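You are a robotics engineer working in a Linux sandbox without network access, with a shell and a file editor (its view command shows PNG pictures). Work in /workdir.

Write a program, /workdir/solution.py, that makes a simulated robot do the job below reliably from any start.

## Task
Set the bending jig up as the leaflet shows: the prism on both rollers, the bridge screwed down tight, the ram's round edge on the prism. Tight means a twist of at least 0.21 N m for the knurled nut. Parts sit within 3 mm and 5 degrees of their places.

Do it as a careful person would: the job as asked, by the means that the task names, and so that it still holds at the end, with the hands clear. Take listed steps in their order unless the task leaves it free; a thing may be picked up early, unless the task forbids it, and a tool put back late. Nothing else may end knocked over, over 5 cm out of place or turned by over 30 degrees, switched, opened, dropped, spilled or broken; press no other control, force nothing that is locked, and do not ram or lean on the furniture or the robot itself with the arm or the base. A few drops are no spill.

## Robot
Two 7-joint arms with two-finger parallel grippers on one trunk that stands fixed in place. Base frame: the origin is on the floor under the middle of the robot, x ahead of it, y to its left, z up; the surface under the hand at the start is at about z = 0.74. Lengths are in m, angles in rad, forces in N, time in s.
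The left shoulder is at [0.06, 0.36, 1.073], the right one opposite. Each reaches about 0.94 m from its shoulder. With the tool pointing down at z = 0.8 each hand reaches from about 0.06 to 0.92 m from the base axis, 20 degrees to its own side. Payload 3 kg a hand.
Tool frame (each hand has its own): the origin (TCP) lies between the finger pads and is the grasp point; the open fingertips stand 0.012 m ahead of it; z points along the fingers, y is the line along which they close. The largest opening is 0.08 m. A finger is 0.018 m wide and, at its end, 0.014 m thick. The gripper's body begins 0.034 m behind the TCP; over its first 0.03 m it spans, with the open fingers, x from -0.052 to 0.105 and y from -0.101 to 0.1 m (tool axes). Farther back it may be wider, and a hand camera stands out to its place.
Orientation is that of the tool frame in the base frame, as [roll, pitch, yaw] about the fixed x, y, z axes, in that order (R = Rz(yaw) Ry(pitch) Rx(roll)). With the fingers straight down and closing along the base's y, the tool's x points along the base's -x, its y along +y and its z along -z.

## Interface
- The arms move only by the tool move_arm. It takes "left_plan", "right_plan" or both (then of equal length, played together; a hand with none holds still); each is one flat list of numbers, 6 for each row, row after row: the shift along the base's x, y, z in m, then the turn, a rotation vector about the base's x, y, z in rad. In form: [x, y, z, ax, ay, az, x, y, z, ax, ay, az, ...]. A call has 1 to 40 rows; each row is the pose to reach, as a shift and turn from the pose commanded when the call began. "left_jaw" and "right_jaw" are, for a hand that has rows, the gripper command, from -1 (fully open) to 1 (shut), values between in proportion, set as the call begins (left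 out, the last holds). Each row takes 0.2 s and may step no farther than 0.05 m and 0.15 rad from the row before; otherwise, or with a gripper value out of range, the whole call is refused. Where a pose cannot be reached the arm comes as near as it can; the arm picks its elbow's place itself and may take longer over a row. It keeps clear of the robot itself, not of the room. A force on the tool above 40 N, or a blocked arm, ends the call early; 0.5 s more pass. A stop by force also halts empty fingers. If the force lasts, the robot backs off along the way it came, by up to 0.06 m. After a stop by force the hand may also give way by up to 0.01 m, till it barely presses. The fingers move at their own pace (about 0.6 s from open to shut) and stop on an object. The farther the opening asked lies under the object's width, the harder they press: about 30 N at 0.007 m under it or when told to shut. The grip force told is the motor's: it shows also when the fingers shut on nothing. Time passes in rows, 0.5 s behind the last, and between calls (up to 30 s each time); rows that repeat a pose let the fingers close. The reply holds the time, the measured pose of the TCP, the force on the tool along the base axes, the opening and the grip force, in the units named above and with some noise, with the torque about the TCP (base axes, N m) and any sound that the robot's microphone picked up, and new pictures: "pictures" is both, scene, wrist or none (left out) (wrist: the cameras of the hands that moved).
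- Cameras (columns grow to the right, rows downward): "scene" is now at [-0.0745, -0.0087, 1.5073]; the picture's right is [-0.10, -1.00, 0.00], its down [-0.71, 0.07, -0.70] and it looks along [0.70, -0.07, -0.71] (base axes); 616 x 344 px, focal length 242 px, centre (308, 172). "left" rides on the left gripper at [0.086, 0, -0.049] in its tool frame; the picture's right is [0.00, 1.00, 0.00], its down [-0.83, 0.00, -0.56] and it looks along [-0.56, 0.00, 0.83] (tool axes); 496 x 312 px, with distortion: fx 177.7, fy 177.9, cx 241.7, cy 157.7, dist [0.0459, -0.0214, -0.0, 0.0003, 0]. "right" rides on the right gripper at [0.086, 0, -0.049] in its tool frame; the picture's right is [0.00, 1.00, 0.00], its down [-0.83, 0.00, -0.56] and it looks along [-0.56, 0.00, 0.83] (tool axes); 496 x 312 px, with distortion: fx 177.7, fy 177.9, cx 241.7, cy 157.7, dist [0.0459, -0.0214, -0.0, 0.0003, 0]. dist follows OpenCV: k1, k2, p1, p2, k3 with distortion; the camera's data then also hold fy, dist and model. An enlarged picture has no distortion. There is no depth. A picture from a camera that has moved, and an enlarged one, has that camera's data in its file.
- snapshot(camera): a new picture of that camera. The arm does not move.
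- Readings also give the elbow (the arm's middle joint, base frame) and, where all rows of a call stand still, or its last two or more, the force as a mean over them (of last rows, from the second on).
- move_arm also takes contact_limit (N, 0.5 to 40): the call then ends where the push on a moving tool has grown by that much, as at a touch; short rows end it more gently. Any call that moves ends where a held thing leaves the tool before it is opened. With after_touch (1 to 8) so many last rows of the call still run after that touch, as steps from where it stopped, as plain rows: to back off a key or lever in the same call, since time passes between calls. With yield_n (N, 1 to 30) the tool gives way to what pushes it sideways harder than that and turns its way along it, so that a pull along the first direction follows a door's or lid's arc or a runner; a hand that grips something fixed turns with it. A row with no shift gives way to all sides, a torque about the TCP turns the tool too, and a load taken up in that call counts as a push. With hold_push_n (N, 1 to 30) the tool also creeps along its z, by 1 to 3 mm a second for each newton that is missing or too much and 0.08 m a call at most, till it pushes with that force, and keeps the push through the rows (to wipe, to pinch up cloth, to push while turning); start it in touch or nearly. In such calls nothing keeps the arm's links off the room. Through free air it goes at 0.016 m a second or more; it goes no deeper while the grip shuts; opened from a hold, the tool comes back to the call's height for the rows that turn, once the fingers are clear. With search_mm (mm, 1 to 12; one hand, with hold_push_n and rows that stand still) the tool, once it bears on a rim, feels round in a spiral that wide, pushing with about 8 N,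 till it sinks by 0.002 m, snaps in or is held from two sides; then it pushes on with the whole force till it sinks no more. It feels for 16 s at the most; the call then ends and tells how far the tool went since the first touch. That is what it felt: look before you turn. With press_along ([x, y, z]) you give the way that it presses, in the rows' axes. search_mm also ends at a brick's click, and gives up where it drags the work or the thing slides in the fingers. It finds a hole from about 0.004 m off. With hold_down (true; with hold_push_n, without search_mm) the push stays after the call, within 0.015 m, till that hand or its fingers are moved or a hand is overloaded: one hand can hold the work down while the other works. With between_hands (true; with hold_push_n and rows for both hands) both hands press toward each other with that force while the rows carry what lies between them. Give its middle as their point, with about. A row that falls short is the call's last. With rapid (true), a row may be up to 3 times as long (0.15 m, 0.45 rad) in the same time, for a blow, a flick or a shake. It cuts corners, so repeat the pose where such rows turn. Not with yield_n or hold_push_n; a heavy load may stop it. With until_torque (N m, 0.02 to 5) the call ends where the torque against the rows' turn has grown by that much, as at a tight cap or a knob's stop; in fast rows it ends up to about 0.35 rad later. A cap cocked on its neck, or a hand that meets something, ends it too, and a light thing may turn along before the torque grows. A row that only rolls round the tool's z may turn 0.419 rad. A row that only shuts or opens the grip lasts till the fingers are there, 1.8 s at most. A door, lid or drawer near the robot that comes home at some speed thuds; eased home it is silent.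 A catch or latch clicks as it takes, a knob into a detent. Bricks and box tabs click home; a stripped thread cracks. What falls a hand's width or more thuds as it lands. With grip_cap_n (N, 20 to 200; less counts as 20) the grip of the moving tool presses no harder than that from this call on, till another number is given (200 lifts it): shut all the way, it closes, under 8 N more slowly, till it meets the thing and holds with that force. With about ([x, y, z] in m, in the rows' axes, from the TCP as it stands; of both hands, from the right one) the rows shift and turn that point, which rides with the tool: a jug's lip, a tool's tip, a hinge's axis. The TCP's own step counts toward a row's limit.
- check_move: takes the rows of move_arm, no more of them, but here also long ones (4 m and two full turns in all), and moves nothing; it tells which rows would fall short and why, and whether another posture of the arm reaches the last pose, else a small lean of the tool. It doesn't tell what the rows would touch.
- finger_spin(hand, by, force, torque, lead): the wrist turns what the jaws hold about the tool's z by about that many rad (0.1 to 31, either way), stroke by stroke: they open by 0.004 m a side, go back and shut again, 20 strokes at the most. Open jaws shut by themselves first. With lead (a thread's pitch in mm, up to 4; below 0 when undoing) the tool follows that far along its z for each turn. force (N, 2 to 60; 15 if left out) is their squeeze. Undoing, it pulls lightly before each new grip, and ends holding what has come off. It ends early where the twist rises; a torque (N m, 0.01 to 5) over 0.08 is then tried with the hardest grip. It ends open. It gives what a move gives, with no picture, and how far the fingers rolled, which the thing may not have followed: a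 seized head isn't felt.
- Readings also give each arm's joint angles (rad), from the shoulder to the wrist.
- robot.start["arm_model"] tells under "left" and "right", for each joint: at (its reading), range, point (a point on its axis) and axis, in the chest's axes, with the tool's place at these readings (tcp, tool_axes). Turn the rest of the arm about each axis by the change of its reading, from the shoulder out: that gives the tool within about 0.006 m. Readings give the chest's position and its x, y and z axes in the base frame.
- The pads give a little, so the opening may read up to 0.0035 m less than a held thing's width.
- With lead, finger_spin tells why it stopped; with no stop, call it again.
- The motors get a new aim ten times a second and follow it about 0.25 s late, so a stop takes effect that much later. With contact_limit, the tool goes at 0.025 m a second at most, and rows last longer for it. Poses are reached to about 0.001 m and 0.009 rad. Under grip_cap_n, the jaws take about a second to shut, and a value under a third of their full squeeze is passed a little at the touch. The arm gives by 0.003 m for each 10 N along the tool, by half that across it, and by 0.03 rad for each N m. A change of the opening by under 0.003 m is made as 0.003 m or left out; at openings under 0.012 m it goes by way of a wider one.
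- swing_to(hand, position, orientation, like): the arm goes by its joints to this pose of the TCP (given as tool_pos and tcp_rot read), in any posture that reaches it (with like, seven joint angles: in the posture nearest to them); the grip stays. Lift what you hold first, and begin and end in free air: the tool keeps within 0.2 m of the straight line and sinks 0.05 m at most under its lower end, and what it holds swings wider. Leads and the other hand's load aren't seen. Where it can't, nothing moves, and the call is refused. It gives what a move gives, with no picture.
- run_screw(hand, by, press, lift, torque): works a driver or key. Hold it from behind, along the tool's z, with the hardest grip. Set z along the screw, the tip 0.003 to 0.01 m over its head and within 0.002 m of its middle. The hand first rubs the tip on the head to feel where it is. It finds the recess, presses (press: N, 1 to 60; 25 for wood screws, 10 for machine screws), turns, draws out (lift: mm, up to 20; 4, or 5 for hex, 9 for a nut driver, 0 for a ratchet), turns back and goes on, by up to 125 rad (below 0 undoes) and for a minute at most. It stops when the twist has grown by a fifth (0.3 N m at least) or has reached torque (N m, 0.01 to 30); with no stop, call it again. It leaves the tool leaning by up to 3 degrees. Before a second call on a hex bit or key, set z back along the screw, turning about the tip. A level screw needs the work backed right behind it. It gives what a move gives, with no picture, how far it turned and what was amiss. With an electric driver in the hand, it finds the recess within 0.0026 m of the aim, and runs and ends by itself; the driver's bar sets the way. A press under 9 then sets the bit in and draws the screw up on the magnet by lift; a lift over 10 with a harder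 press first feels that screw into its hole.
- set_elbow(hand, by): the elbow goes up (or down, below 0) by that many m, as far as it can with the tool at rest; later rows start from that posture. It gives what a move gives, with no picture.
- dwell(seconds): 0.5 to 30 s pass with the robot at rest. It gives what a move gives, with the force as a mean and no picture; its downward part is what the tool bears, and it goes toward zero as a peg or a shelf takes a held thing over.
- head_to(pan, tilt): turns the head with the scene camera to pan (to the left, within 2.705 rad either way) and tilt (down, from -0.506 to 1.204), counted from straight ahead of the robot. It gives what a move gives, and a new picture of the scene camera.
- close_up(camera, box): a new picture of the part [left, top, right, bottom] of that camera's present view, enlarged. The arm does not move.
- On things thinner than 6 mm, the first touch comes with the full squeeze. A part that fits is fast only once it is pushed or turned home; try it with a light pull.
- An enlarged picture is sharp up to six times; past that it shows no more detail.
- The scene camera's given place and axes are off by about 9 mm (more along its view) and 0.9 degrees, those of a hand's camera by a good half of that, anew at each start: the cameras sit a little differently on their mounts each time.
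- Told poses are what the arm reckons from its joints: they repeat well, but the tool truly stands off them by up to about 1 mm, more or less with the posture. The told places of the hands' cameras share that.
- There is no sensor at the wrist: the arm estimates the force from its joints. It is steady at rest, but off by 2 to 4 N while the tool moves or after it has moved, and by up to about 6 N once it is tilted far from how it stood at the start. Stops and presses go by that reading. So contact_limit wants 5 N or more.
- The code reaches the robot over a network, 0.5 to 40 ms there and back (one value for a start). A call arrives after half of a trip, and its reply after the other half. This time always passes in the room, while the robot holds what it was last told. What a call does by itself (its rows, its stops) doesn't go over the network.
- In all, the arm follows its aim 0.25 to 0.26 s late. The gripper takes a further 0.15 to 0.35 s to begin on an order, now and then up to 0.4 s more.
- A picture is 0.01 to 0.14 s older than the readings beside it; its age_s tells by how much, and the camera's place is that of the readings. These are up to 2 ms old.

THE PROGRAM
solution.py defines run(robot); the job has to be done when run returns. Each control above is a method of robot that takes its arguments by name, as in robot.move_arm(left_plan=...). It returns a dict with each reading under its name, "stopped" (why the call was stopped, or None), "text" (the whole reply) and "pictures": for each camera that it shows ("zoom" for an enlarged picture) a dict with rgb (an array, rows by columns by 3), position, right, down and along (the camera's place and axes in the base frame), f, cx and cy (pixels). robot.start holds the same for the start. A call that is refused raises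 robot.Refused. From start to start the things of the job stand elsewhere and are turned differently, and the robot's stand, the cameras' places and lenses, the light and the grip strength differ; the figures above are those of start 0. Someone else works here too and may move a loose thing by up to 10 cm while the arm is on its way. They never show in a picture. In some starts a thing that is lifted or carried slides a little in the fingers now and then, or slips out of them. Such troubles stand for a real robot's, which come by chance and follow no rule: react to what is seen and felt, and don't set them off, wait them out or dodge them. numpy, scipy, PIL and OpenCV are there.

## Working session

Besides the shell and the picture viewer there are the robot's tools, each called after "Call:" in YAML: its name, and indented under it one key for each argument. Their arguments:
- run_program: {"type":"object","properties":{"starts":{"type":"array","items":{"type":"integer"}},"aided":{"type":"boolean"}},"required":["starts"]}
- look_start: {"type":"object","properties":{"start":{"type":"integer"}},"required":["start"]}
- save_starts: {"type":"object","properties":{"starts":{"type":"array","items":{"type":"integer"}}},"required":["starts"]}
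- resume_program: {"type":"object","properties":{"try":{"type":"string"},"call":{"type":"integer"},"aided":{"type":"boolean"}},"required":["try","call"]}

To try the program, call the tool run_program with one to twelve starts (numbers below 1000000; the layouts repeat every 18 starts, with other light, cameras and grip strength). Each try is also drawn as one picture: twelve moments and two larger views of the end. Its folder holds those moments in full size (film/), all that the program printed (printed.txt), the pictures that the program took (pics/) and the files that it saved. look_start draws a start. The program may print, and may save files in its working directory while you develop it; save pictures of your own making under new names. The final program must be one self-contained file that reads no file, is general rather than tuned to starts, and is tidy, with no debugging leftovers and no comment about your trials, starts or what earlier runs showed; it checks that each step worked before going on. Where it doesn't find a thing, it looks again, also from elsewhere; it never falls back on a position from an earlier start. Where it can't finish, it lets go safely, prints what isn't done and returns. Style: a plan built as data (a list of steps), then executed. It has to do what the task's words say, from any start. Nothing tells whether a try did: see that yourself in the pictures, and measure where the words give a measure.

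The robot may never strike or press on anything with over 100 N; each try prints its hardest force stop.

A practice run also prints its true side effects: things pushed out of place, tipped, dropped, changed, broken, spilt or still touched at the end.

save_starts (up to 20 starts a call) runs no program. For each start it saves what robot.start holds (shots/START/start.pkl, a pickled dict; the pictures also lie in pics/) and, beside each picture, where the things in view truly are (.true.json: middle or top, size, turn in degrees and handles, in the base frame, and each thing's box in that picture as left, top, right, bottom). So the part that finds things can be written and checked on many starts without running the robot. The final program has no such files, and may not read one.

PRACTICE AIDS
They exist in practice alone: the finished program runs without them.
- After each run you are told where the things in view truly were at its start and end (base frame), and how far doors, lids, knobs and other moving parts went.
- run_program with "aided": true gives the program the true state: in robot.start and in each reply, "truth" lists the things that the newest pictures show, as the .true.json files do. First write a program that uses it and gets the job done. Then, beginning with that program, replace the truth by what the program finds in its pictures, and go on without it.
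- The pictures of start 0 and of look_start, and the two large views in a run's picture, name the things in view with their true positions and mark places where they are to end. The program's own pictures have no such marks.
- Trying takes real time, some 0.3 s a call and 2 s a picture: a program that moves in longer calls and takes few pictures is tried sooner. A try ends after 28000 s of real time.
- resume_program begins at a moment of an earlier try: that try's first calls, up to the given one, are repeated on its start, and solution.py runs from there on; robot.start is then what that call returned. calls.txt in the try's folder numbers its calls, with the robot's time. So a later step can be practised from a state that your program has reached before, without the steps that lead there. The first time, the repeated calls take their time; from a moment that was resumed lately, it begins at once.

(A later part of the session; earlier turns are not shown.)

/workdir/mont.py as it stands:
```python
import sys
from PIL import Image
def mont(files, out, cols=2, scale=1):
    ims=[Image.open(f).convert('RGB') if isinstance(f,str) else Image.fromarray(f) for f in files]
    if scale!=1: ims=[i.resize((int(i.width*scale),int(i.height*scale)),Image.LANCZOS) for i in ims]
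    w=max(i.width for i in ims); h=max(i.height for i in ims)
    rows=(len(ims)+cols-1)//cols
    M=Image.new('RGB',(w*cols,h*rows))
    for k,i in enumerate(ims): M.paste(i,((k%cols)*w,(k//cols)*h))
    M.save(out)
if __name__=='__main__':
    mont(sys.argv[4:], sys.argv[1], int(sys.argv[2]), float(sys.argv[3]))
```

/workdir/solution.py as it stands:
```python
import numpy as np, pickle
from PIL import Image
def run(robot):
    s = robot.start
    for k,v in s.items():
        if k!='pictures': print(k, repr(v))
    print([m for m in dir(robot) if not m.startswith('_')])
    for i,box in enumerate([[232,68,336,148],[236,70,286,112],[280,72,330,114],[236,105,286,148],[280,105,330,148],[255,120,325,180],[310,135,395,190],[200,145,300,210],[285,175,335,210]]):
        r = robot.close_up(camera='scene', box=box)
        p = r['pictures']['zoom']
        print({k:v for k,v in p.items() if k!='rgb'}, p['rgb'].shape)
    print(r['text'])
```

View /workdir/tmp/m.png

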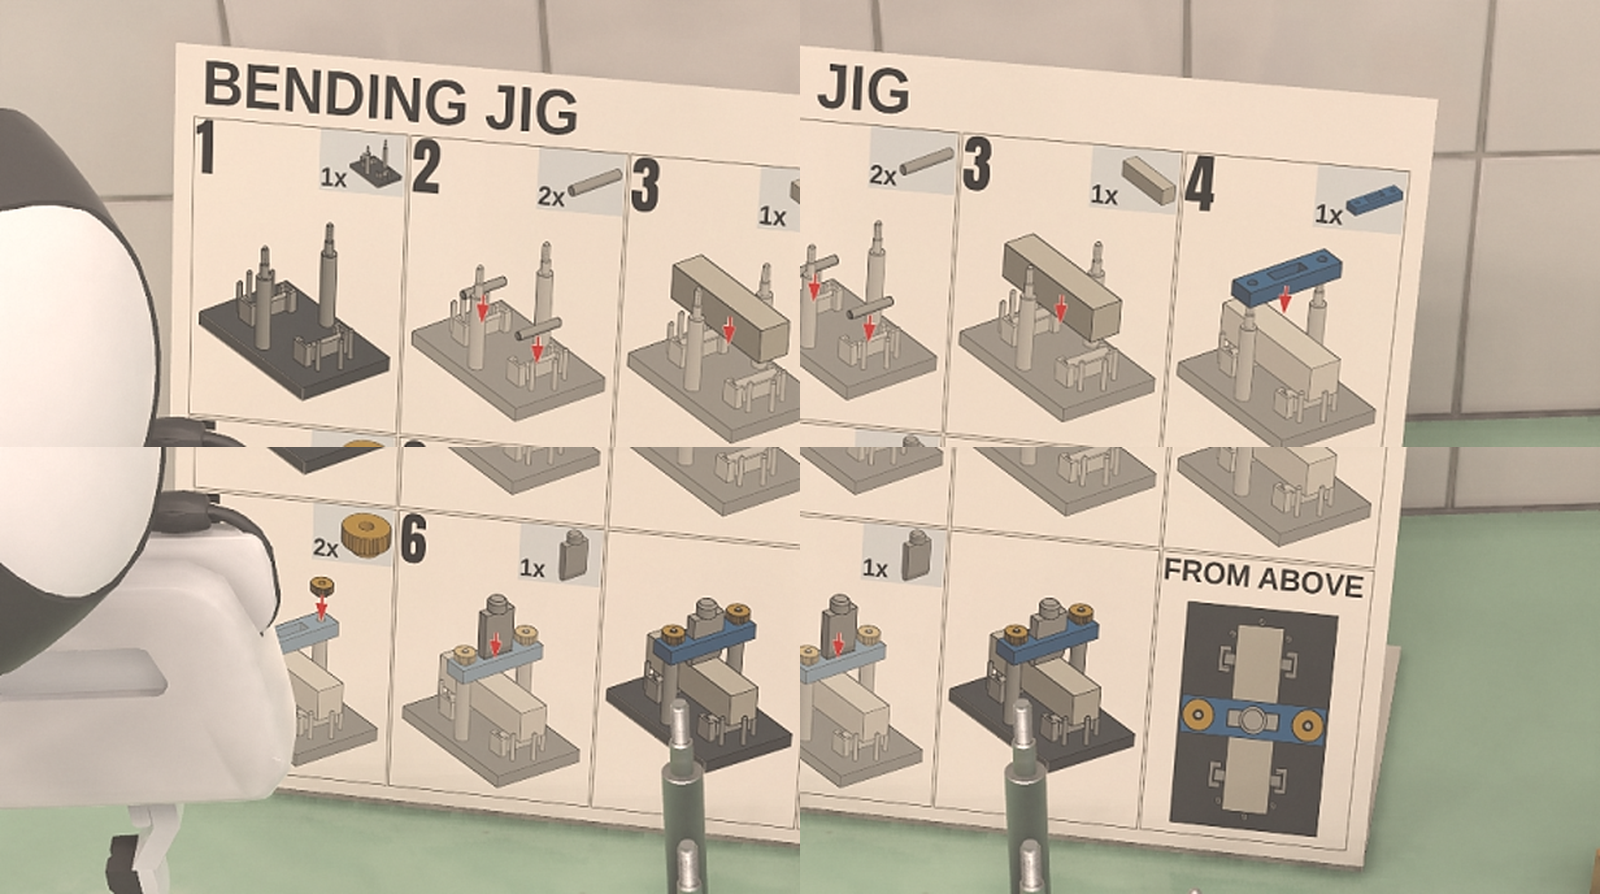

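View /workdir/tmp/m2.png

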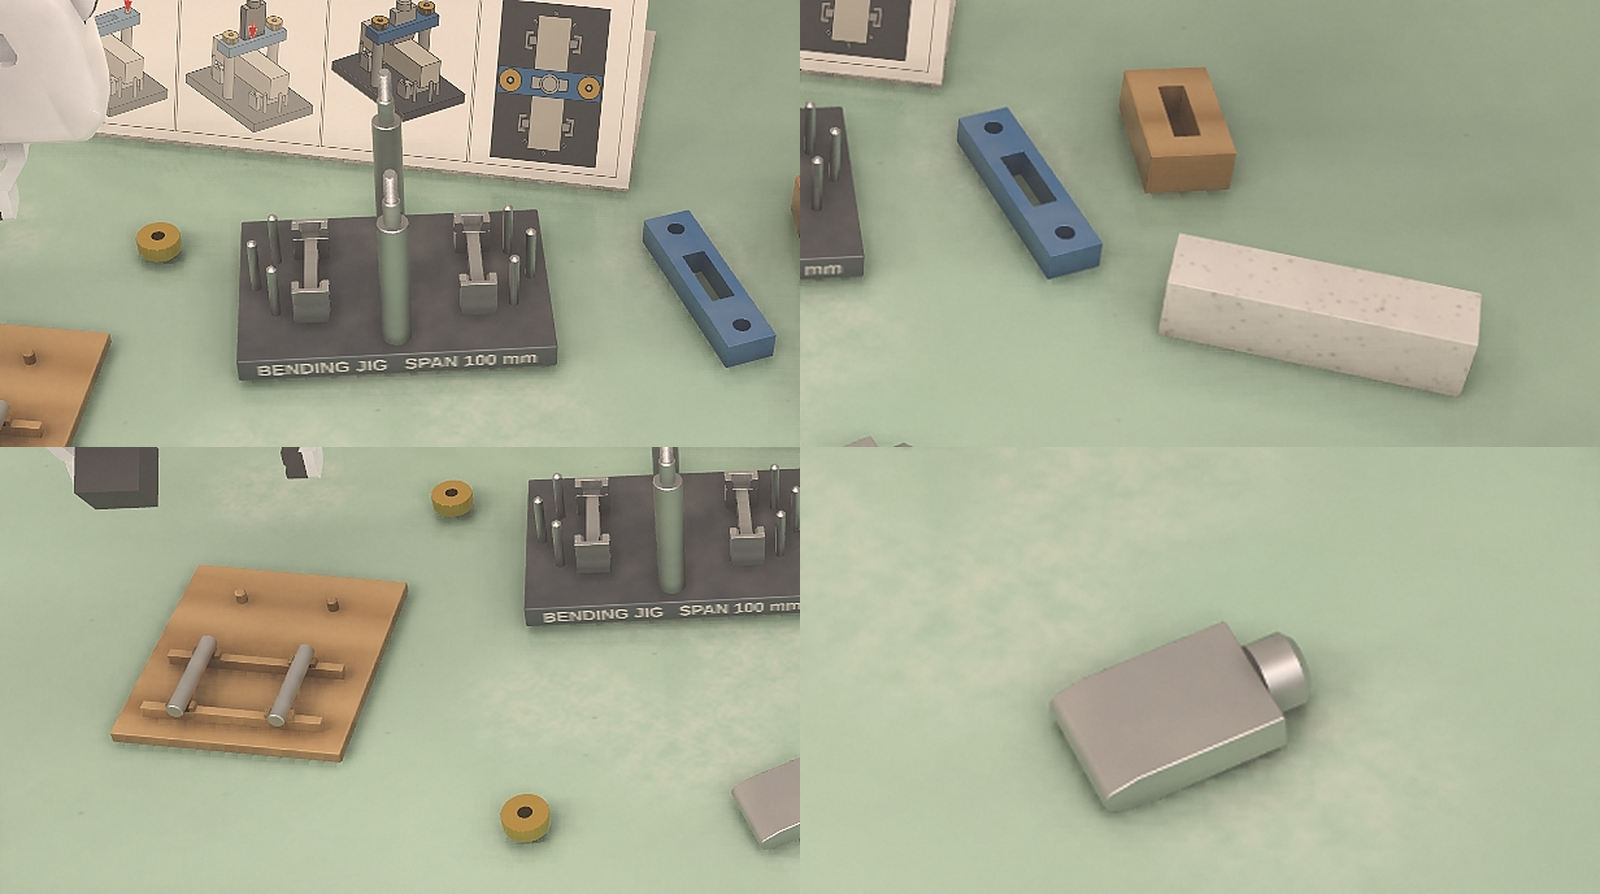

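```bash
cd /workdir; cat > tmp/lay.py <<'EOF'
import json,pickle,numpy as np,sys
sys.path.insert(0,'.')
from mont import mont
ims=[]
for s in range(18):
    th={}
    for c in ['scene','left','right']:
        for t in json.load(open(f'shots/{s}/pics/000_{c}.true.json'))['things']:
            th[(t['name'],tuple(t['centre']))]=t
    st=pickle.load(open(f'shots/{s}/start.pkl','rb'))
    print('==',s,st['left_tool_pos'],st['right_tool_pos'],st['head pan, tilt'],np.round(st['pictures']['scene']['position'],3),st['pictures']['scene']['f'],st['pictures']['left']['f'], st['chest position'])
    for k,t in sorted(th.items()):
        print('  ',t['name'][:16].ljust(16),t['centre'],t['yaw'],t['tilt'],t['size'] if s in(1,2) or 'ram' in t['name'] else '')
    ims.append(st['pictures']['scene']['rgb'])
mont(ims[:9],'tmp/m.png',3,1); mont(ims[9:],'tmp/m2.png',3,1)
EOF
python3 tmp/lay.py
```

```text
== 0 [0.5383, 0.2054, 1.0141] [0.5949, -0.3116, 1.0263] [-0.098, 0.794] [-0.074 -0.009  1.507] 242.4 177.7 [0.0001, 0.0, 1.073]
   bending jig base [0.758, -0.01, 0.81] -90.0 0 
   blue bridge      [0.751, -0.205, 0.749] 106.0 0 
   concrete prism   [0.63, -0.34, 0.76] 69.0 0 
   knurled nut      [0.53, 0.081, 0.747] -88.0 0 
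   knurled nut      [0.815, 0.137, 0.747] 62.0 0 
   loading ram      [0.535, -0.081, 0.75] -71.0 84 [0.024, 0.044, 0.077]
   parts board      [0.675, 0.245, 0.75] -101.0 0 
   support roller   [0.635, 0.222, 0.761] -101.0 90 
   support roller   [0.646, 0.282, 0.761] -101.0 90 
   wooden holder    [0.793, -0.3, 0.754] -90.0 0 
== 1 [0.5514, 0.3343, 1.0383] [0.6189, -0.2235, 1.0762] [0.03, 0.852] [-0.078  0.002  1.502] 209.8 177.7 [-0.0, -0.0001, 1.0729]
   bending jig base [0.708, 0.04, 0.81] -90.0 0 [0.19, 0.13, 0.14]
   blue bridge      [0.512, 0.127, 0.749] 4.0 0 [0.032, 0.126, 0.018]
   concrete prism   [0.817, -0.364, 0.76] 148.0 0 [0.16, 0.04, 0.04]
   knurled nut      [0.49, 0.232, 0.747] 171.0 0 [0.028, 0.028, 0.015]
   knurled nut      [0.516, 0.337, 0.747] 3.0 0 [0.028, 0.028, 0.015]
   loading ram      [0.444, -0.13, 0.75] -117.0 84 [0.024, 0.044, 0.077]
   parts board      [0.69, 0.268, 0.75] -91.0 0 [0.14, 0.15, 0.02]
   support roller   [0.654, 0.238, 0.761] -91.0 90 [0.01, 0.01, 0.06]
   support roller   [0.655, 0.299, 0.761] -91.0 90 [0.01, 0.01, 0.06]
   wooden holder    [0.743, -0.25, 0.754] -90.0 0 [0.05, 0.08, 0.028]
== 2 [0.5645, 0.2372, 1.0053] [0.5338, -0.2043, 0.9912] [-0.11, 0.881] [-0.08  -0.009  1.5  ] 221.6 177.7 [-0.0, -0.0002, 1.073]
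   bending jig base [0.658, 0.04, 0.81] -90.0 0 [0.19, 0.13, 0.14]
   blue bridge      [0.567, -0.286, 0.749] -65.0 0 [0.032, 0.126, 0.018]
   concrete prism   [0.431, -0.095, 0.76] 49.0 0 [0.16, 0.04, 0.04]
   knurled nut      [0.639, -0.097, 0.747] 94.0 0 [0.028, 0.028, 0.015]
   knurled nut      [0.652, 0.328, 0.752] 175.0 53 [0.028, 0.028, 0.015]
   leaflet          [0.853, 0.144, 0.873] -91.0 0 [0.42, 0.193, 0.265]
   loading ram      [0.722, -0.158, 0.75] -151.0 84 [0.024, 0.044, 0.077]
   parts board      [0.612, 0.26, 0.75] -105.0 0 [0.14, 0.15, 0.02]
   support roller   [0.57, 0.239, 0.761] -105.0 90 [0.01, 0.01, 0.06]
   support roller   [0.586, 0.299, 0.761] -105.0 90 [0.01, 0.01, 0.06]
   wooden holder    [0.693, -0.25, 0.754] -90.0 0 [0.05, 0.08, 0.028]
== 3 [0.5531, 0.3436, 1.0195] [0.56, -0.1993, 1.0002] [0.11, 0.923] [-0.083  0.009  1.496] 251.2 177.7 [0.0001, -0.0001, 1.073]
   bending jig base [0.658, -0.01, 0.81] -90.0 0 
   blue bridge      [0.787, -0.173, 0.749] 37.0 0 
   concrete prism   [0.467, -0.214, 0.76] 149.0 0 
   knurled nut      [0.53, -0.002, 0.747] 13.0 0 
   knurled nut      [0.59, 0.284, 0.755] 22.0 0 
   loading ram      [0.488, -0.067, 0.75] -2.0 84 [0.024, 0.044, 0.077]
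   parts board      [0.554, 0.246, 0.75] -102.0 0 
   support roller   [0.514, 0.223, 0.761] -102.0 90 
   support roller   [0.526, 0.283, 0.761] -102.0 90 
   wooden holder    [0.693, -0.3, 0.754] -90.0 0 
== 4 [0.5239, 0.2015, 0.9886] [0.5037, -0.1952, 1.0936] [-0.154, 0.864] [-0.079 -0.013  1.501] 234.9 177.7 [0.0001, -0.0, 1.073]
   bending jig base [0.658, -0.06, 0.81] -90.0 0 
   blue bridge      [0.595, -0.322, 0.749] -158.0 0 
   concrete prism   [0.475, -0.028, 0.76] -47.0 0 
   knurled nut      [0.712, 0.206, 0.747] -151.0 0 
   knurled nut      [0.772, 0.101, 0.747] -149.0 0 
   loading ram      [0.793, -0.027, 0.75] 101.0 84 [0.024, 0.044, 0.077]
   parts board      [0.552, 0.167, 0.75] -113.0 0 
   support roller   [0.508, 0.152, 0.761] -113.0 90 
   support roller   [0.532, 0.209, 0.761] -113.0 90 
   wooden holder    [0.693, -0.35, 0.754] -90.0 0 
== 5 [0.4767, 0.2541, 1.0455] [0.5005, -0.183, 1.0561] [-0.049, 0.789] [-0.074 -0.004  1.508] 256.0 177.7 [-0.0001, 0.0001, 1.073]
   bending jig base [0.758, -0.01, 0.81] -90.0 0 
   blue bridge      [0.878, -0.119, 0.749] 8.0 0 
   concrete prism   [0.623, -0.276, 0.76] -85.0 0 
   knurled nut      [0.606, 0.184, 0.747] 161.0 0 
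   knurled nut      [0.654, 0.012, 0.747] 81.0 0 
   loading ram      [0.59, -0.121, 0.75] -36.0 84 [0.024, 0.044, 0.077]
   support roller   [0.769, 0.163, 0.761] -94.0 90 
   support roller   [0.774, 0.224, 0.761] -94.0 90 
   wooden holder    [0.793, -0.3, 0.754] -90.0 0 
== 6 [0.4978, 0.1557, 1.0763] [0.5125, -0.2817, 1.0287] [-0.11, 0.792] [-0.075 -0.01   1.507] 235.9 177.7 [-0.0002, 0.0001, 1.073]
   bending jig base [0.758, -0.11, 0.81] -90.0 0 
   blue bridge      [0.548, -0.275, 0.749] -138.0 0 
   concrete prism   [0.623, -0.101, 0.76] -78.0 0 
   knurled nut      [0.632, 0.077, 0.747] 93.0 0 
   knurled nut      [0.845, 0.143, 0.75] -76.0 38 
   loading ram      [0.812, -0.295, 0.75] 126.0 84 [0.024, 0.044, 0.077]
   parts board      [0.761, 0.128, 0.75] -87.0 0 
   support roller   [0.725, 0.157, 0.761] -87.0 90 
   support roller   [0.728, 0.095, 0.761] -87.0 90 
   wooden holder    [0.793, -0.4, 0.754] -90.0 0 
== 7 [0.6472, 0.2133, 1.0866] [0.5487, -0.3376, 1.0962] [-0.094, 0.85] [-0.078 -0.008  1.502] 244.1 177.7 [0.0001, -0.0001, 1.0729]
   bending jig base [0.658, -0.06, 0.81] -90.0 0 
   blue bridge      [0.461, -0.289, 0.749] 37.0 0 
   concrete prism   [0.625, -0.239, 0.76] -38.0 0 
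   knurled nut      [0.431, 0.034, 0.747] 140.0 0 
   knurled nut      [0.661, 0.092, 0.747] -124.0 0 
   loading ram      [0.768, -0.218, 0.75] 62.0 84 [0.024, 0.044, 0.077]
   parts board      [0.716, 0.209, 0.75] -81.0 0 
   support roller   [0.676, 0.234, 0.761] -81.0 90 
   support roller   [0.686, 0.174, 0.761] -81.0 90 
   wooden holder    [0.693, -0.35, 0.754] -90.0 0 
== 8 [0.3372, 0.6752, 0.9921] [0.6621, -0.1378, 1.0518] [0.012, 0.803] [-7.500e-02  1.000e-03  1.506e+00] 240.3 177.7 [0.0002, -0.0001, 1.0729]
   bending jig base [0.708, 0.04, 0.81] -90.0 0 
   blue bridge      [0.781, -0.147, 0.749] 57.0 0 
   concrete prism   [0.599, -0.202, 0.76] 32.0 0 
   knurled nut      [0.533, 0.306, 0.747] 119.0 0 
   knurled nut      [0.851, 0.27, 0.747] -29.0 0 
   loading ram      [0.569, -0.064, 0.75] 59.0 84 [0.024, 0.044, 0.077]
   support roller   [0.689, 0.294, 0.761] -89.0 90 
   support roller   [0.69, 0.233, 0.761] -89.0 90 
   wooden holder    [0.743, -0.25, 0.754] -90.0 0 
== 9 [0.4826, 0.2797, 1.0678] [0.5877, -0.1654, 1.0155] [0.115, 0.812] [-0.076  0.01   1.506] 254.5 177.7 [0.0001, 0.0, 1.0729]
   bending jig base [0.708, 0.09, 0.81] -90.0 0 
   blue bridge      [0.804, -0.114, 0.749] -96.0 0 
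   concrete prism   [0.629, -0.151, 0.76] 98.0 0 
   knurled nut      [0.587, 0.162, 0.747] 35.0 0 
   knurled nut      [0.609, 0.412, 0.747] -28.0 0 
   loading ram      [0.529, -0.093, 0.75] -45.0 84 [0.024, 0.044, 0.077]
   parts board      [0.735, 0.312, 0.75] -90.0 0 
   support roller   [0.7, 0.282, 0.761] -90.0 90 
   support roller   [0.7, 0.343, 0.761] -90.0 90 
   wooden holder    [0.743, -0.2, 0.754] -90.0 0 
== 10 [0.6083, 0.2161, 1.0179] [0.6336, -0.2825, 1.0582] [-0.042, 0.833] [-0.076 -0.004  1.504] 211.4 177.7 [-0.0001, 0.0001, 1.0729]
   bending jig base [0.658, -0.01, 0.81] -90.0 0 
   blue bridge      [0.633, -0.182, 0.749] 80.0 0 
   concrete prism   [0.498, -0.177, 0.76] 72.0 0 
   knurled nut      [0.462, 0.264, 0.747] -79.0 0 
   knurled nut      [0.712, 0.119, 0.747] -12.0 0 
   leaflet          [0.91, 0.015, 0.873] -94.0 0 
   loading ram      [0.668, -0.413, 0.75] 95.0 84 [0.024, 0.044, 0.077]
   parts board      [0.673, 0.249, 0.75] -103.0 0 
   support roller   [0.632, 0.227, 0.761] -103.0 90 
   support roller   [0.645, 0.287, 0.761] -103.0 90 
   wooden holder    [0.693, -0.3, 0.754] -90.0 0 
== 11 [0.5392, 0.2591, 1.0469] [0.6126, -0.1447, 1.0496] [0.073, 0.827] [-0.076  0.006  1.504] 205.8 177.7 [0.0001, -0.0, 1.0729]
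   bending jig base [0.658, 0.04, 0.81] -90.0 0 
   blue bridge      [0.716, -0.121, 0.749] -76.0 0 
   concrete prism   [0.792, 0.023, 0.76] 111.0 0 
   knurled nut      [0.537, 0.05, 0.747] 152.0 0 
   knurled nut      [0.544, 0.228, 0.747] 129.0 0 
   loading ram      [0.597, -0.335, 0.75] -39.0 84 [0.024, 0.044, 0.077]
   parts board      [0.715, 0.296, 0.75] -104.0 0 
   support roller   [0.674, 0.275, 0.761] -104.0 90 
   support roller   [0.689, 0.335, 0.761] -104.0 90 
   wooden holder    [0.693, -0.25, 0.754] -90.0 0 
== 12 [0.5484, 0.28, 1.0735] [0.5795, -0.2181, 1.0572] [0.106, 0.836] [-0.077  0.009  1.504] 255.3 177.7 [-0.0002, 0.0, 1.0729]
   bending jig base [0.708, 0.04, 0.81] -90.0 0 
   blue bridge      [0.694, -0.14, 0.749] -122.0 0 
   concrete prism   [0.532, -0.251, 0.76] 116.0 0 
   knurled nut      [0.666, 0.316, 0.749] 47.0 11 
   knurled nut      [0.671, 0.407, 0.747] 116.0 0 
   loading ram      [0.93, -0.233, 0.75] 86.0 84 [0.024, 0.044, 0.077]
   parts board      [0.61, 0.246, 0.75] -100.0 0 
   support roller   [0.57, 0.221, 0.761] -100.0 90 
   support roller   [0.581, 0.282, 0.761] -100.0 90 
   wooden holder    [0.743, -0.25, 0.754] -90.0 0 
== 13 [0.6576, 0.1752, 1.0494] [0.4422, -0.265, 1.0136] [-0.003, 0.899] [-0.08  -0.     1.498] 214.8 177.7 [-0.0, -0.0, 1.0729]
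   bending jig base [0.608, -0.11, 0.81] -90.0 0 
   blue bridge      [0.737, -0.137, 0.749] -160.0 0 
   concrete prism   [0.418, -0.047, 0.76] 154.0 0 
   knurled nut      [0.521, 0.054, 0.747] 125.0 0 
   knurled nut      [0.688, 0.019, 0.747] -96.0 0 
   leaflet          [0.899, -0.098, 0.873] -89.0 0 
   loading ram      [0.453, -0.319, 0.75] -176.0 84 [0.024, 0.044, 0.077]
   parts board      [0.661, 0.161, 0.75] -111.0 0 
   support roller   [0.618, 0.144, 0.761] -111.0 90 
   support roller   [0.639, 0.202, 0.761] -111.0 90 
   wooden holder    [0.643, -0.4, 0.754] -90.0 0 
== 14 [0.5649, 0.3431, 1.0261] [0.532, -0.2108, 1.0268] [0.014, 0.833] [-7.600e-02  1.000e-03  1.504e+00] 262.0 177.7 [0.0001, -0.0001, 1.0729]
   bending jig base [0.708, 0.04, 0.81] -90.0 0 
   blue bridge      [0.864, -0.193, 0.749] -3.0 0 
   concrete prism   [0.506, -0.096, 0.76] 123.0 0 
   knurled nut      [0.604, 0.397, 0.747] -58.0 0 
   knurled nut      [0.831, 0.114, 0.747] 177.0 0 
   loading ram      [0.639, -0.319, 0.75] -131.0 84 [0.024, 0.044, 0.077]
   parts board      [0.761, 0.281, 0.75] -98.0 0 
   support roller   [0.722, 0.255, 0.761] -98.0 90 
   support roller   [0.731, 0.316, 0.761] -98.0 90 
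   wooden holder    [0.743, -0.25, 0.754] -90.0 0 
== 15 [0.5107, 0.1796, 1.054] [0.5874, -0.3106, 1.0525] [-0.017, 0.824] [-0.076 -0.002  1.504] 263.5 177.7 [-0.0001, 0.0, 1.0729]
   bending jig base [0.708, -0.01, 0.81] -90.0 0 
   blue bridge      [0.572, -0.057, 0.749] 17.0 0 
   concrete prism   [0.543, -0.241, 0.76] -88.0 0 
   knurled nut      [0.507, 0.163, 0.747] 148.0 0 
   knurled nut      [0.811, -0.046, 0.747] 163.0 0 
   loading ram      [0.744, -0.391, 0.75] -13.0 84 [0.024, 0.044, 0.077]
   parts board      [0.759, 0.243, 0.75] -76.0 0 
   support roller   [0.717, 0.264, 0.761] -76.0 90 
   support roller   [0.732, 0.205, 0.761] -76.0 90 
   wooden holder    [0.743, -0.3, 0.754] -90.0 0 
== 16 [0.4305, 0.2906, 1.0719] [0.6052, -0.1417, 0.9903] [0.14, 0.843] [-0.078  0.012  1.503] 208.5 177.7 [0.0001, -0.0, 1.0731]
   bending jig base [0.708, 0.04, 0.81] -90.0 0 
   blue bridge      [0.474, -0.129, 0.749] -161.0 0 
   concrete prism   [0.489, 0.086, 0.76] -161.0 0 
   knurled nut      [0.672, 0.274, 0.755] -7.0 0 
   knurled nut      [0.886, 0.315, 0.747] 1.0 0 
   leaflet          [0.935, 0.01, 0.873] -99.0 0 
   loading ram      [0.683, -0.126, 0.75] -103.0 84 [0.024, 0.044, 0.077]
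   parts board      [0.625, 0.29, 0.75] -111.0 0 
   support roller   [0.581, 0.274, 0.761] -111.0 90 
   support roller   [0.603, 0.331, 0.761] -111.0 90 
   wooden holder    [0.743, -0.25, 0.754] -90.0 0 
== 17 [0.5643, 0.2588, 1.0481] [0.5256, -0.1923, 1.0191] [-0.339, 0.747] [-0.077 -0.031  1.512] 231.3 177.7 [0.0, -0.0001, 1.073]
   bending jig base [0.608, -0.01, 0.81] -90.0 0 
   blue bridge      [0.407, -0.238, 0.749] 50.0 0 
   concrete prism   [0.436, 0.056, 0.76] 107.0 0 
   knurled nut      [0.433, 0.202, 0.747] 128.0 0 
   knurled nut      [0.695, 0.28, 0.751] -84.0 44 
   leaflet          [0.852, -0.054, 0.873] -105.0 0 
   loading ram      [0.509, -0.366, 0.75] -119.0 84 [0.024, 0.044, 0.077]
   parts board      [0.612, 0.221, 0.75] -91.0 0 
   support roller   [0.576, 0.191, 0.761] -91.0 90 
   support roller   [0.577, 0.252, 0.761] -91.0 90 
   wooden holder    [0.643, -0.3, 0.754] -90.0 0 
```

View /workdir/tmp/m.png

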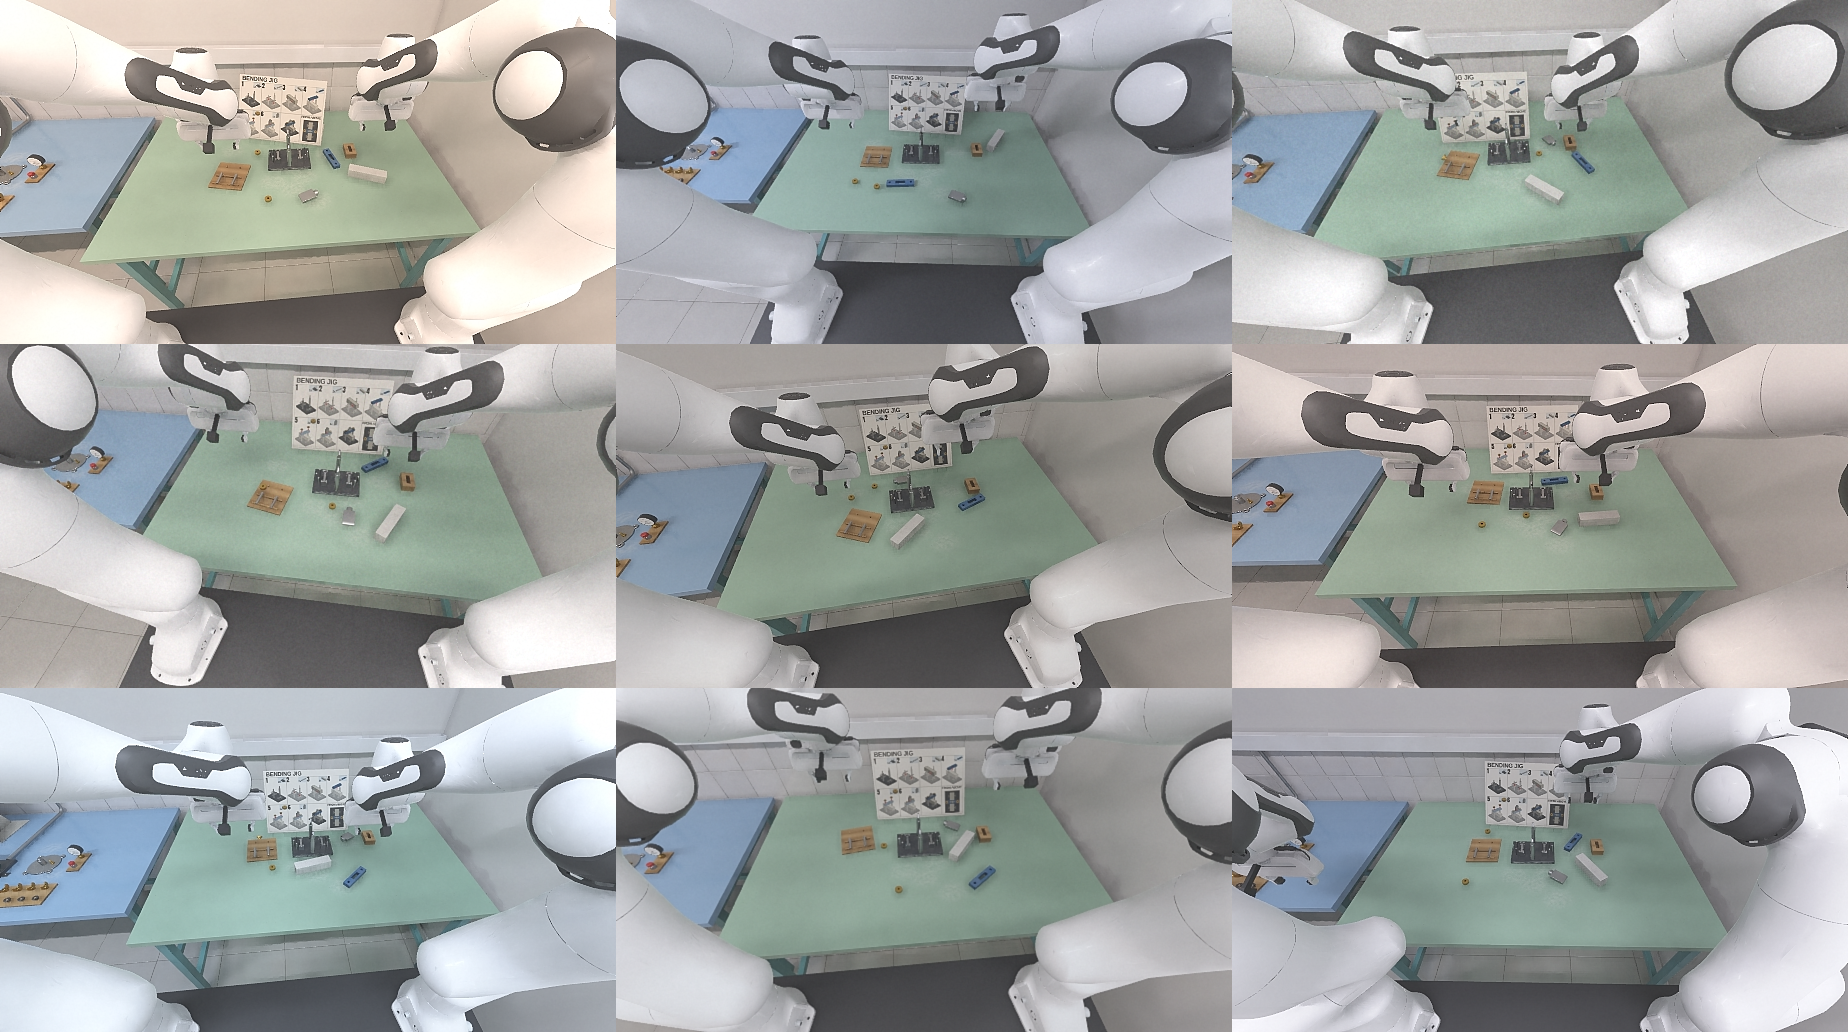

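View /workdir/tmp/m2.png

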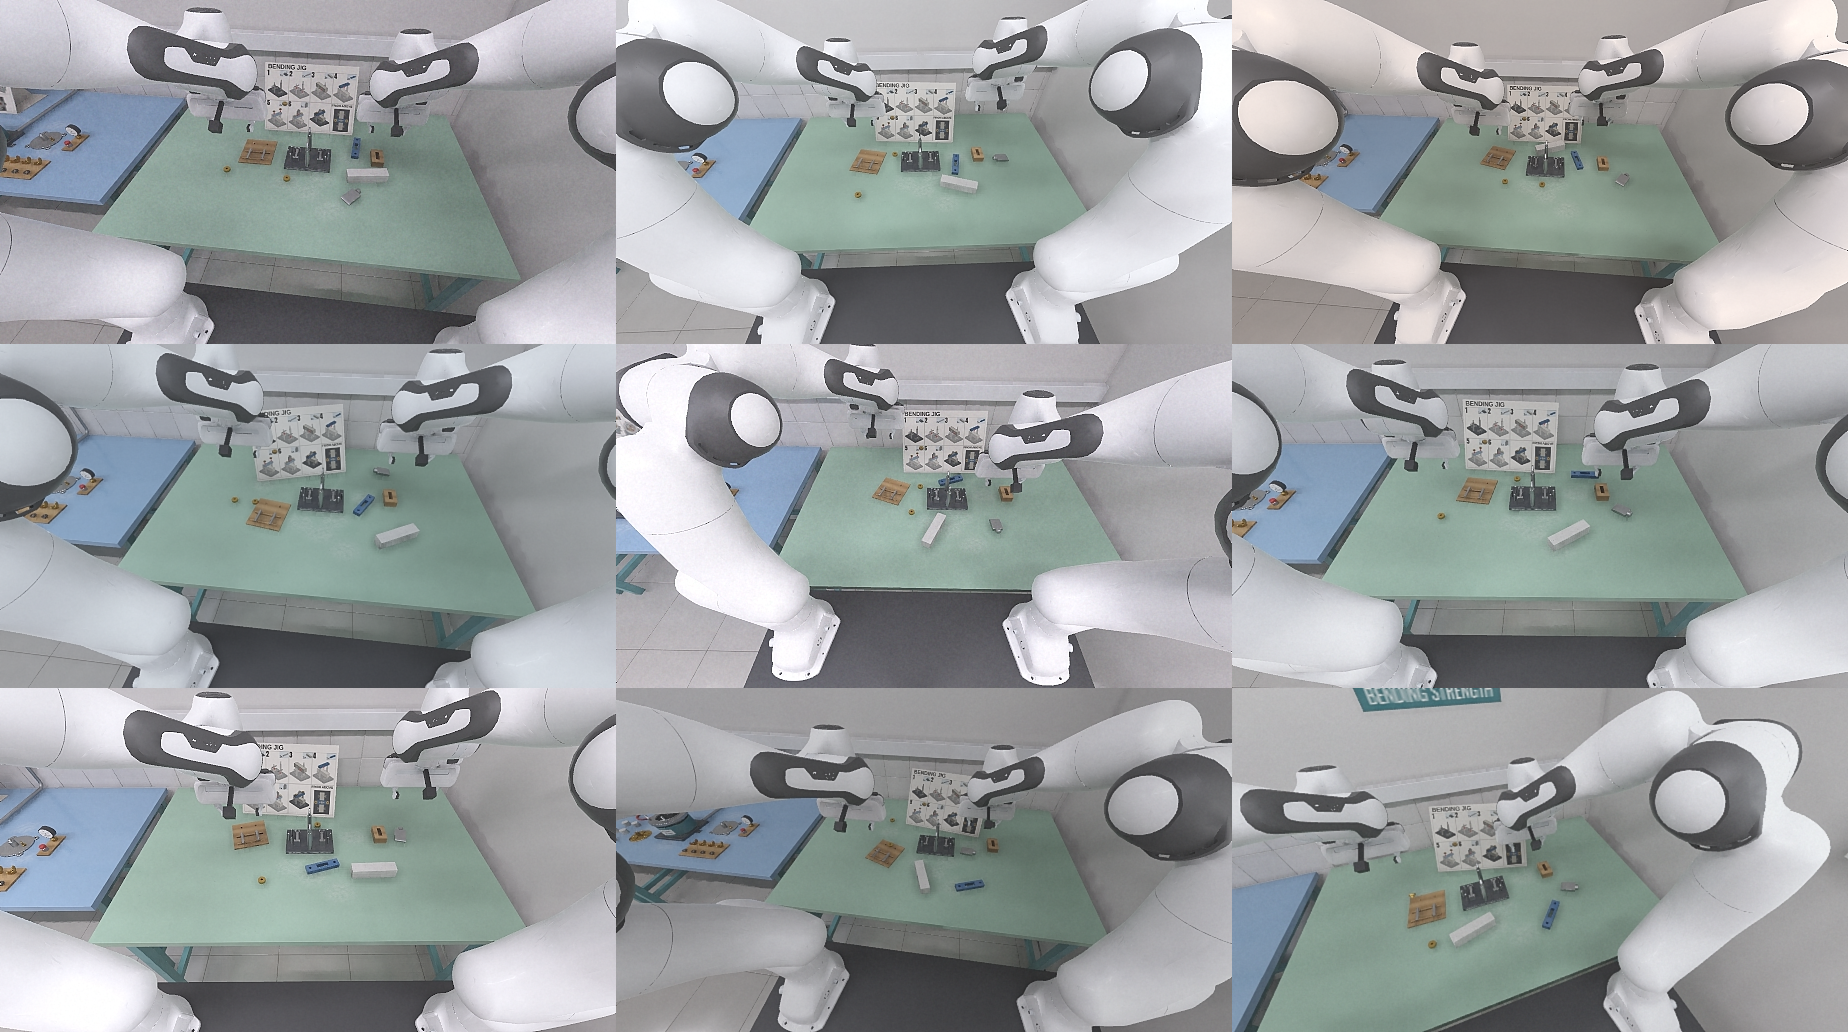

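```bash
cd /workdir; cat > base_dev.py <<'EOF'
import numpy as np, pickle
from scipy.spatial.transform import Rotation as Rot
def Rdown(yaw):
    return Rot.from_euler('z',yaw).as_matrix()@np.diag([-1.,1,-1])
class Dev:
    def __init__(s,robot):
        s.r=robot; s.last=robot.start; s.log=[]
        s.cmd={h:s.pose(h) for h in('left','right')}
    def pose(s,h):
        return np.array(s.last[h+'_tool_pos']),Rot.from_euler('xyz',s.last[h+'_tcp_rot']).as_matrix()
    def go(s,h,p,R,step=0.04,**kw):
        p0,R0=s.cmd[h]; d=np.array(p)-p0; w=Rot.from_matrix(R@R0.T).as_rotvec()
        n=int(max(1,np.ceil(np.linalg.norm(d)/step),np.ceil(np.linalg.norm(w)/0.14)))
        rows=[np.r_[d,w]*(i+1)/n for i in range(n)]+[np.r_[d,w]]
        s.last=s.r.move_arm(**{h+'_plan':[float(v) for v in np.ravel(rows)]},**kw)
        s.cmd[h]=(np.array(p,float),R)
        q,Q=s.pose(h)
        print(h,'err',np.round(q-p,4),np.round(Rot.from_matrix(Q@R.T).as_rotvec(),4),s.last['stopped'],s.last[h+'_joint angles'],s.last[h+'_wrist_force'])
        return s.last
    def snap(s,cam,box=None,tag=''):
        r=s.r.snapshot(camera=cam) if box is None else s.r.close_up(camera=cam,box=box)
        p=r['pictures'][cam if box is None else 'zoom']
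        s.log.append(dict(cam=cam,tag=tag,pic=p,poses={h:s.pose(h) for h in('left','right')},gap={h:s.last[h+'_finger_gap'] for h in('left','right')}))
        return r
    def save(s):
        pickle.dump(s.log,open('log.pkl','wb'))
EOF
cat base_dev.py > solution.py; cat >> solution.py <<'EOF'
def run(robot):
    d=Dev(robot)
    r=d.go('left',[0.5,0.35,1.1],Rdown(0)); print(r['text']); print(r.keys())
    r=robot.head_to(pan=0.0,tilt=0.6); print(r['text'])
    for yaw in [0,1.5,-1.5]:
        d.go('right',[0.55,-0.05,1.0],Rdown(yaw))
        d.snap('scene',[250,80,420,230])
    d.go('right',[0.55,-0.05,1.0],Rdown(0))
    # left camera looks at the right hand from the side
    R=Rot.from_euler('x',-1.57).as_matrix()@Rdown(1.57)
    print(robot.check_move(left_plan=[0,0,0,0,0,0.1]))
    d.go('left',[0.55,0.35,1.05],Rdown(-1.0))
    d.go('left',[0.55,0.25,1.0],Rot.from_euler('x',-0.95).as_matrix()@Rdown(-1.57))
    d.snap('left')
    for yaw in [0,0.8,1.57,2.4,-0.8,-1.57]:
        if yaw==-0.8: d.go('right',[0.55,-0.05,1.0],Rdown(0.8))
        d.go('right',[0.55,-0.05,1.0],Rdown(yaw))
        d.snap('left',[140,90,350,225])
    d.go('right',[0.55,-0.05,1.0],Rdown(-1.57),right_jaw=1)
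    d.go('right',[0.55,-0.05,1.0],Rdown(-1.57))
    d.snap('left',[140,90,350,225])
    d.snap('right')
    d.save()
EOF
```

```text
(no output)
```

Call:
run_program:
  starts: [0]
  aided: true

```text
start 0: the program ran to its end; ended at 39 s after 30 calls; force stops 0; side effects: none; picture: runs/003_start0/film.png
truly, at the start (base frame, m): support roller middle [0.646, 0.282, 0.761], turned -101.0 degrees; support roller middle [0.635, 0.222, 0.761], turned -101.0 degrees; concrete prism middle [0.63, -0.34, 0.76], turned 69.0 degrees; blue bridge middle [0.751, -0.205, 0.749], turned 106.0 degrees; loading ram middle [0.535, -0.081, 0.75], turned -71.0 degrees; knurled nut middle [0.53, 0.081, 0.747], turned -88.0 degrees; knurled nut middle [0.815, 0.137, 0.747], turned 62.0 degrees; parts board middle [0.675, 0.245, 0.75], turned -101.0 degrees; wooden holder middle [0.793, -0.3, 0.754], turned -90.0 degrees; bending jig base middle [0.758, -0.01, 0.81], turned -90.0 degrees
truly, at the end (base frame, m): support roller middle [0.646, 0.282, 0.761], turned -101.0 degrees; support roller middle [0.635, 0.222, 0.761], turned -101.0 degrees; concrete prism middle [0.63, -0.34, 0.76], turned 69.0 degrees; blue bridge middle [0.751, -0.205, 0.749], turned 106.0 degrees; loading ram middle [0.535, -0.081, 0.75], turned -71.0 degrees; knurled nut middle [0.53, 0.081, 0.747], turned -88.0 degrees; knurled nut middle [0.815, 0.137, 0.747], turned 62.0 degrees; parts board middle [0.675, 0.245, 0.75], turned -101.0 degrees; bending jig base middle [0.758, -0.01, 0.81], turned -90.0 degrees; wooden holder middle [0.793, -0.3, 0.754], turned -90.0 degrees
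: [0.74, 0.78]}, {'name': 'blue bridge', 'centre': [0.751, -0.205, 0.749], 'size': [0.032, 0.126, 0.018], 'yaw': 106.0, 'tilt': 0, 'foot_top_z': [0.74, 0.758]}, {'name': 'loading ram', 'centre': [0.535, -0.081, 0.75], 'size': [0.024, 0.044, 0.077], 'yaw': -71.0, 'tilt': 84, 'foot_top_z': [0.734, 0.765]}, {'name': 'knurled nut', 'centre': [0.53, 0.081, 0.747], 'size': [0.028, 0.028, 0.015], 'yaw': -88.0, 'tilt': 0, 'foot_top_z': [0.74, 0.755]}, {'name': 'knurled nut', 'centre': [0.815, 0.137, 0.747], 'size': [0.028, 0.028, 0.015], 'yaw': 62.0, 'tilt': 0, 'foot_top_z': [0.74, 0.755]}, {'name': 'bending jig base', 'centre': [0.758, -0.01, 0.81], 'size': [0.19, 0.13, 0.14], 'yaw': -90.0, 'tilt': 0, 'foot_top_z': [0.74, 0.88]}, {'name': 'parts board', 'centre': [0.675, 0.245, 0.75], 'size': [0.14, 0.15, 0.02], 'yaw': -101.0, 'tilt': 0, 'foot_top_z': [0.74, 0.76]}, {'name': 'wooden holder', 'centre': [0.793, -0.3, 0.754], 'size': [0.05, 0.08, 0.028], 'yaw': -90.0, 'tilt': 0, 'foot_top_z': [0.74, 0.768]}], 'pictures': {}}
left err [ 0.0002  0.0002 -0.0001] [ 0.0003 -0.0041 -0.0016] None [0.202, -0.15, -0.178, 2.299, -0.033, 0.988, -0.956] [-0.2, -1.3, 1.0]
left err [0.0001 0.0002 0.    ] [-0.003   0.0003  0.0054] None [0.298, 0.049, -0.361, 2.323, 1.091, 1.19, -2.292] [-1.4, -0.9, 0.3]
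right err [0.0002 0.0002 0.    ] [ 0.0016 -0.     -0.0016] None [0.339, 0.175, 0.234, 2.042, -0.049, 0.929, 0.599] [-1.4, 1.1, -1.0]
right err [-0.0001  0.0005  0.    ] [0.0025 0.0026 0.0006] None [0.279, 0.18, 0.297, 2.039, -0.061, 0.934, -0.195] [-1.8, 1.7, -0.6]
right err [-0.0001  0.0002 -0.0003] [ 0.     -0.0006  0.0026] None [0.22, 0.182, 0.358, 2.042, -0.079, 0.93, -0.953] [-2.6, -0.2, -1.8]
right err [-0.0003  0.0002  0.    ] [ 0.0003 -0.0003 -0.0004] None [0.229, 0.18, 0.349, 2.04, -0.077, 0.932, -1.782] [-1.5, 0.3, -2.2]
right err [0.     0.0002 0.0002] [ 0.001  -0.0018 -0.0004] None [0.344, 0.173, 0.227, 2.044, -0.047, 0.927, -0.202] [-2.2, 1.9, -1.5]
right err [0.0002 0.0002 0.0003] [ 0.0032 -0.0033  0.0004] None [0.456, 0.169, 0.112, 2.046, -0.023, 0.923, 1.379] [-1.7, 0.9, -2.2]
right err [ 0.0002  0.0001 -0.0002] [0.004  0.0016 0.0014] None [0.946, 0.185, -0.398, 2.04, 0.094, 0.934, 2.068] [-1.7, 1.1, -2.3]
right err [ 0.0002  0.0002 -0.0002] [0.004  0.0016 0.0014] None [0.946, 0.185, -0.396, 2.04, 0.093, 0.932, 2.068] [-1.7, 1.2, -2.2]
right err [ 0.0002  0.0002 -0.0002] [0.004  0.0016 0.0014] None [0.946, 0.185, -0.396, 2.04, 0.093, 0.932, 2.068] [-1.7, 1.1, -2.2]
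```

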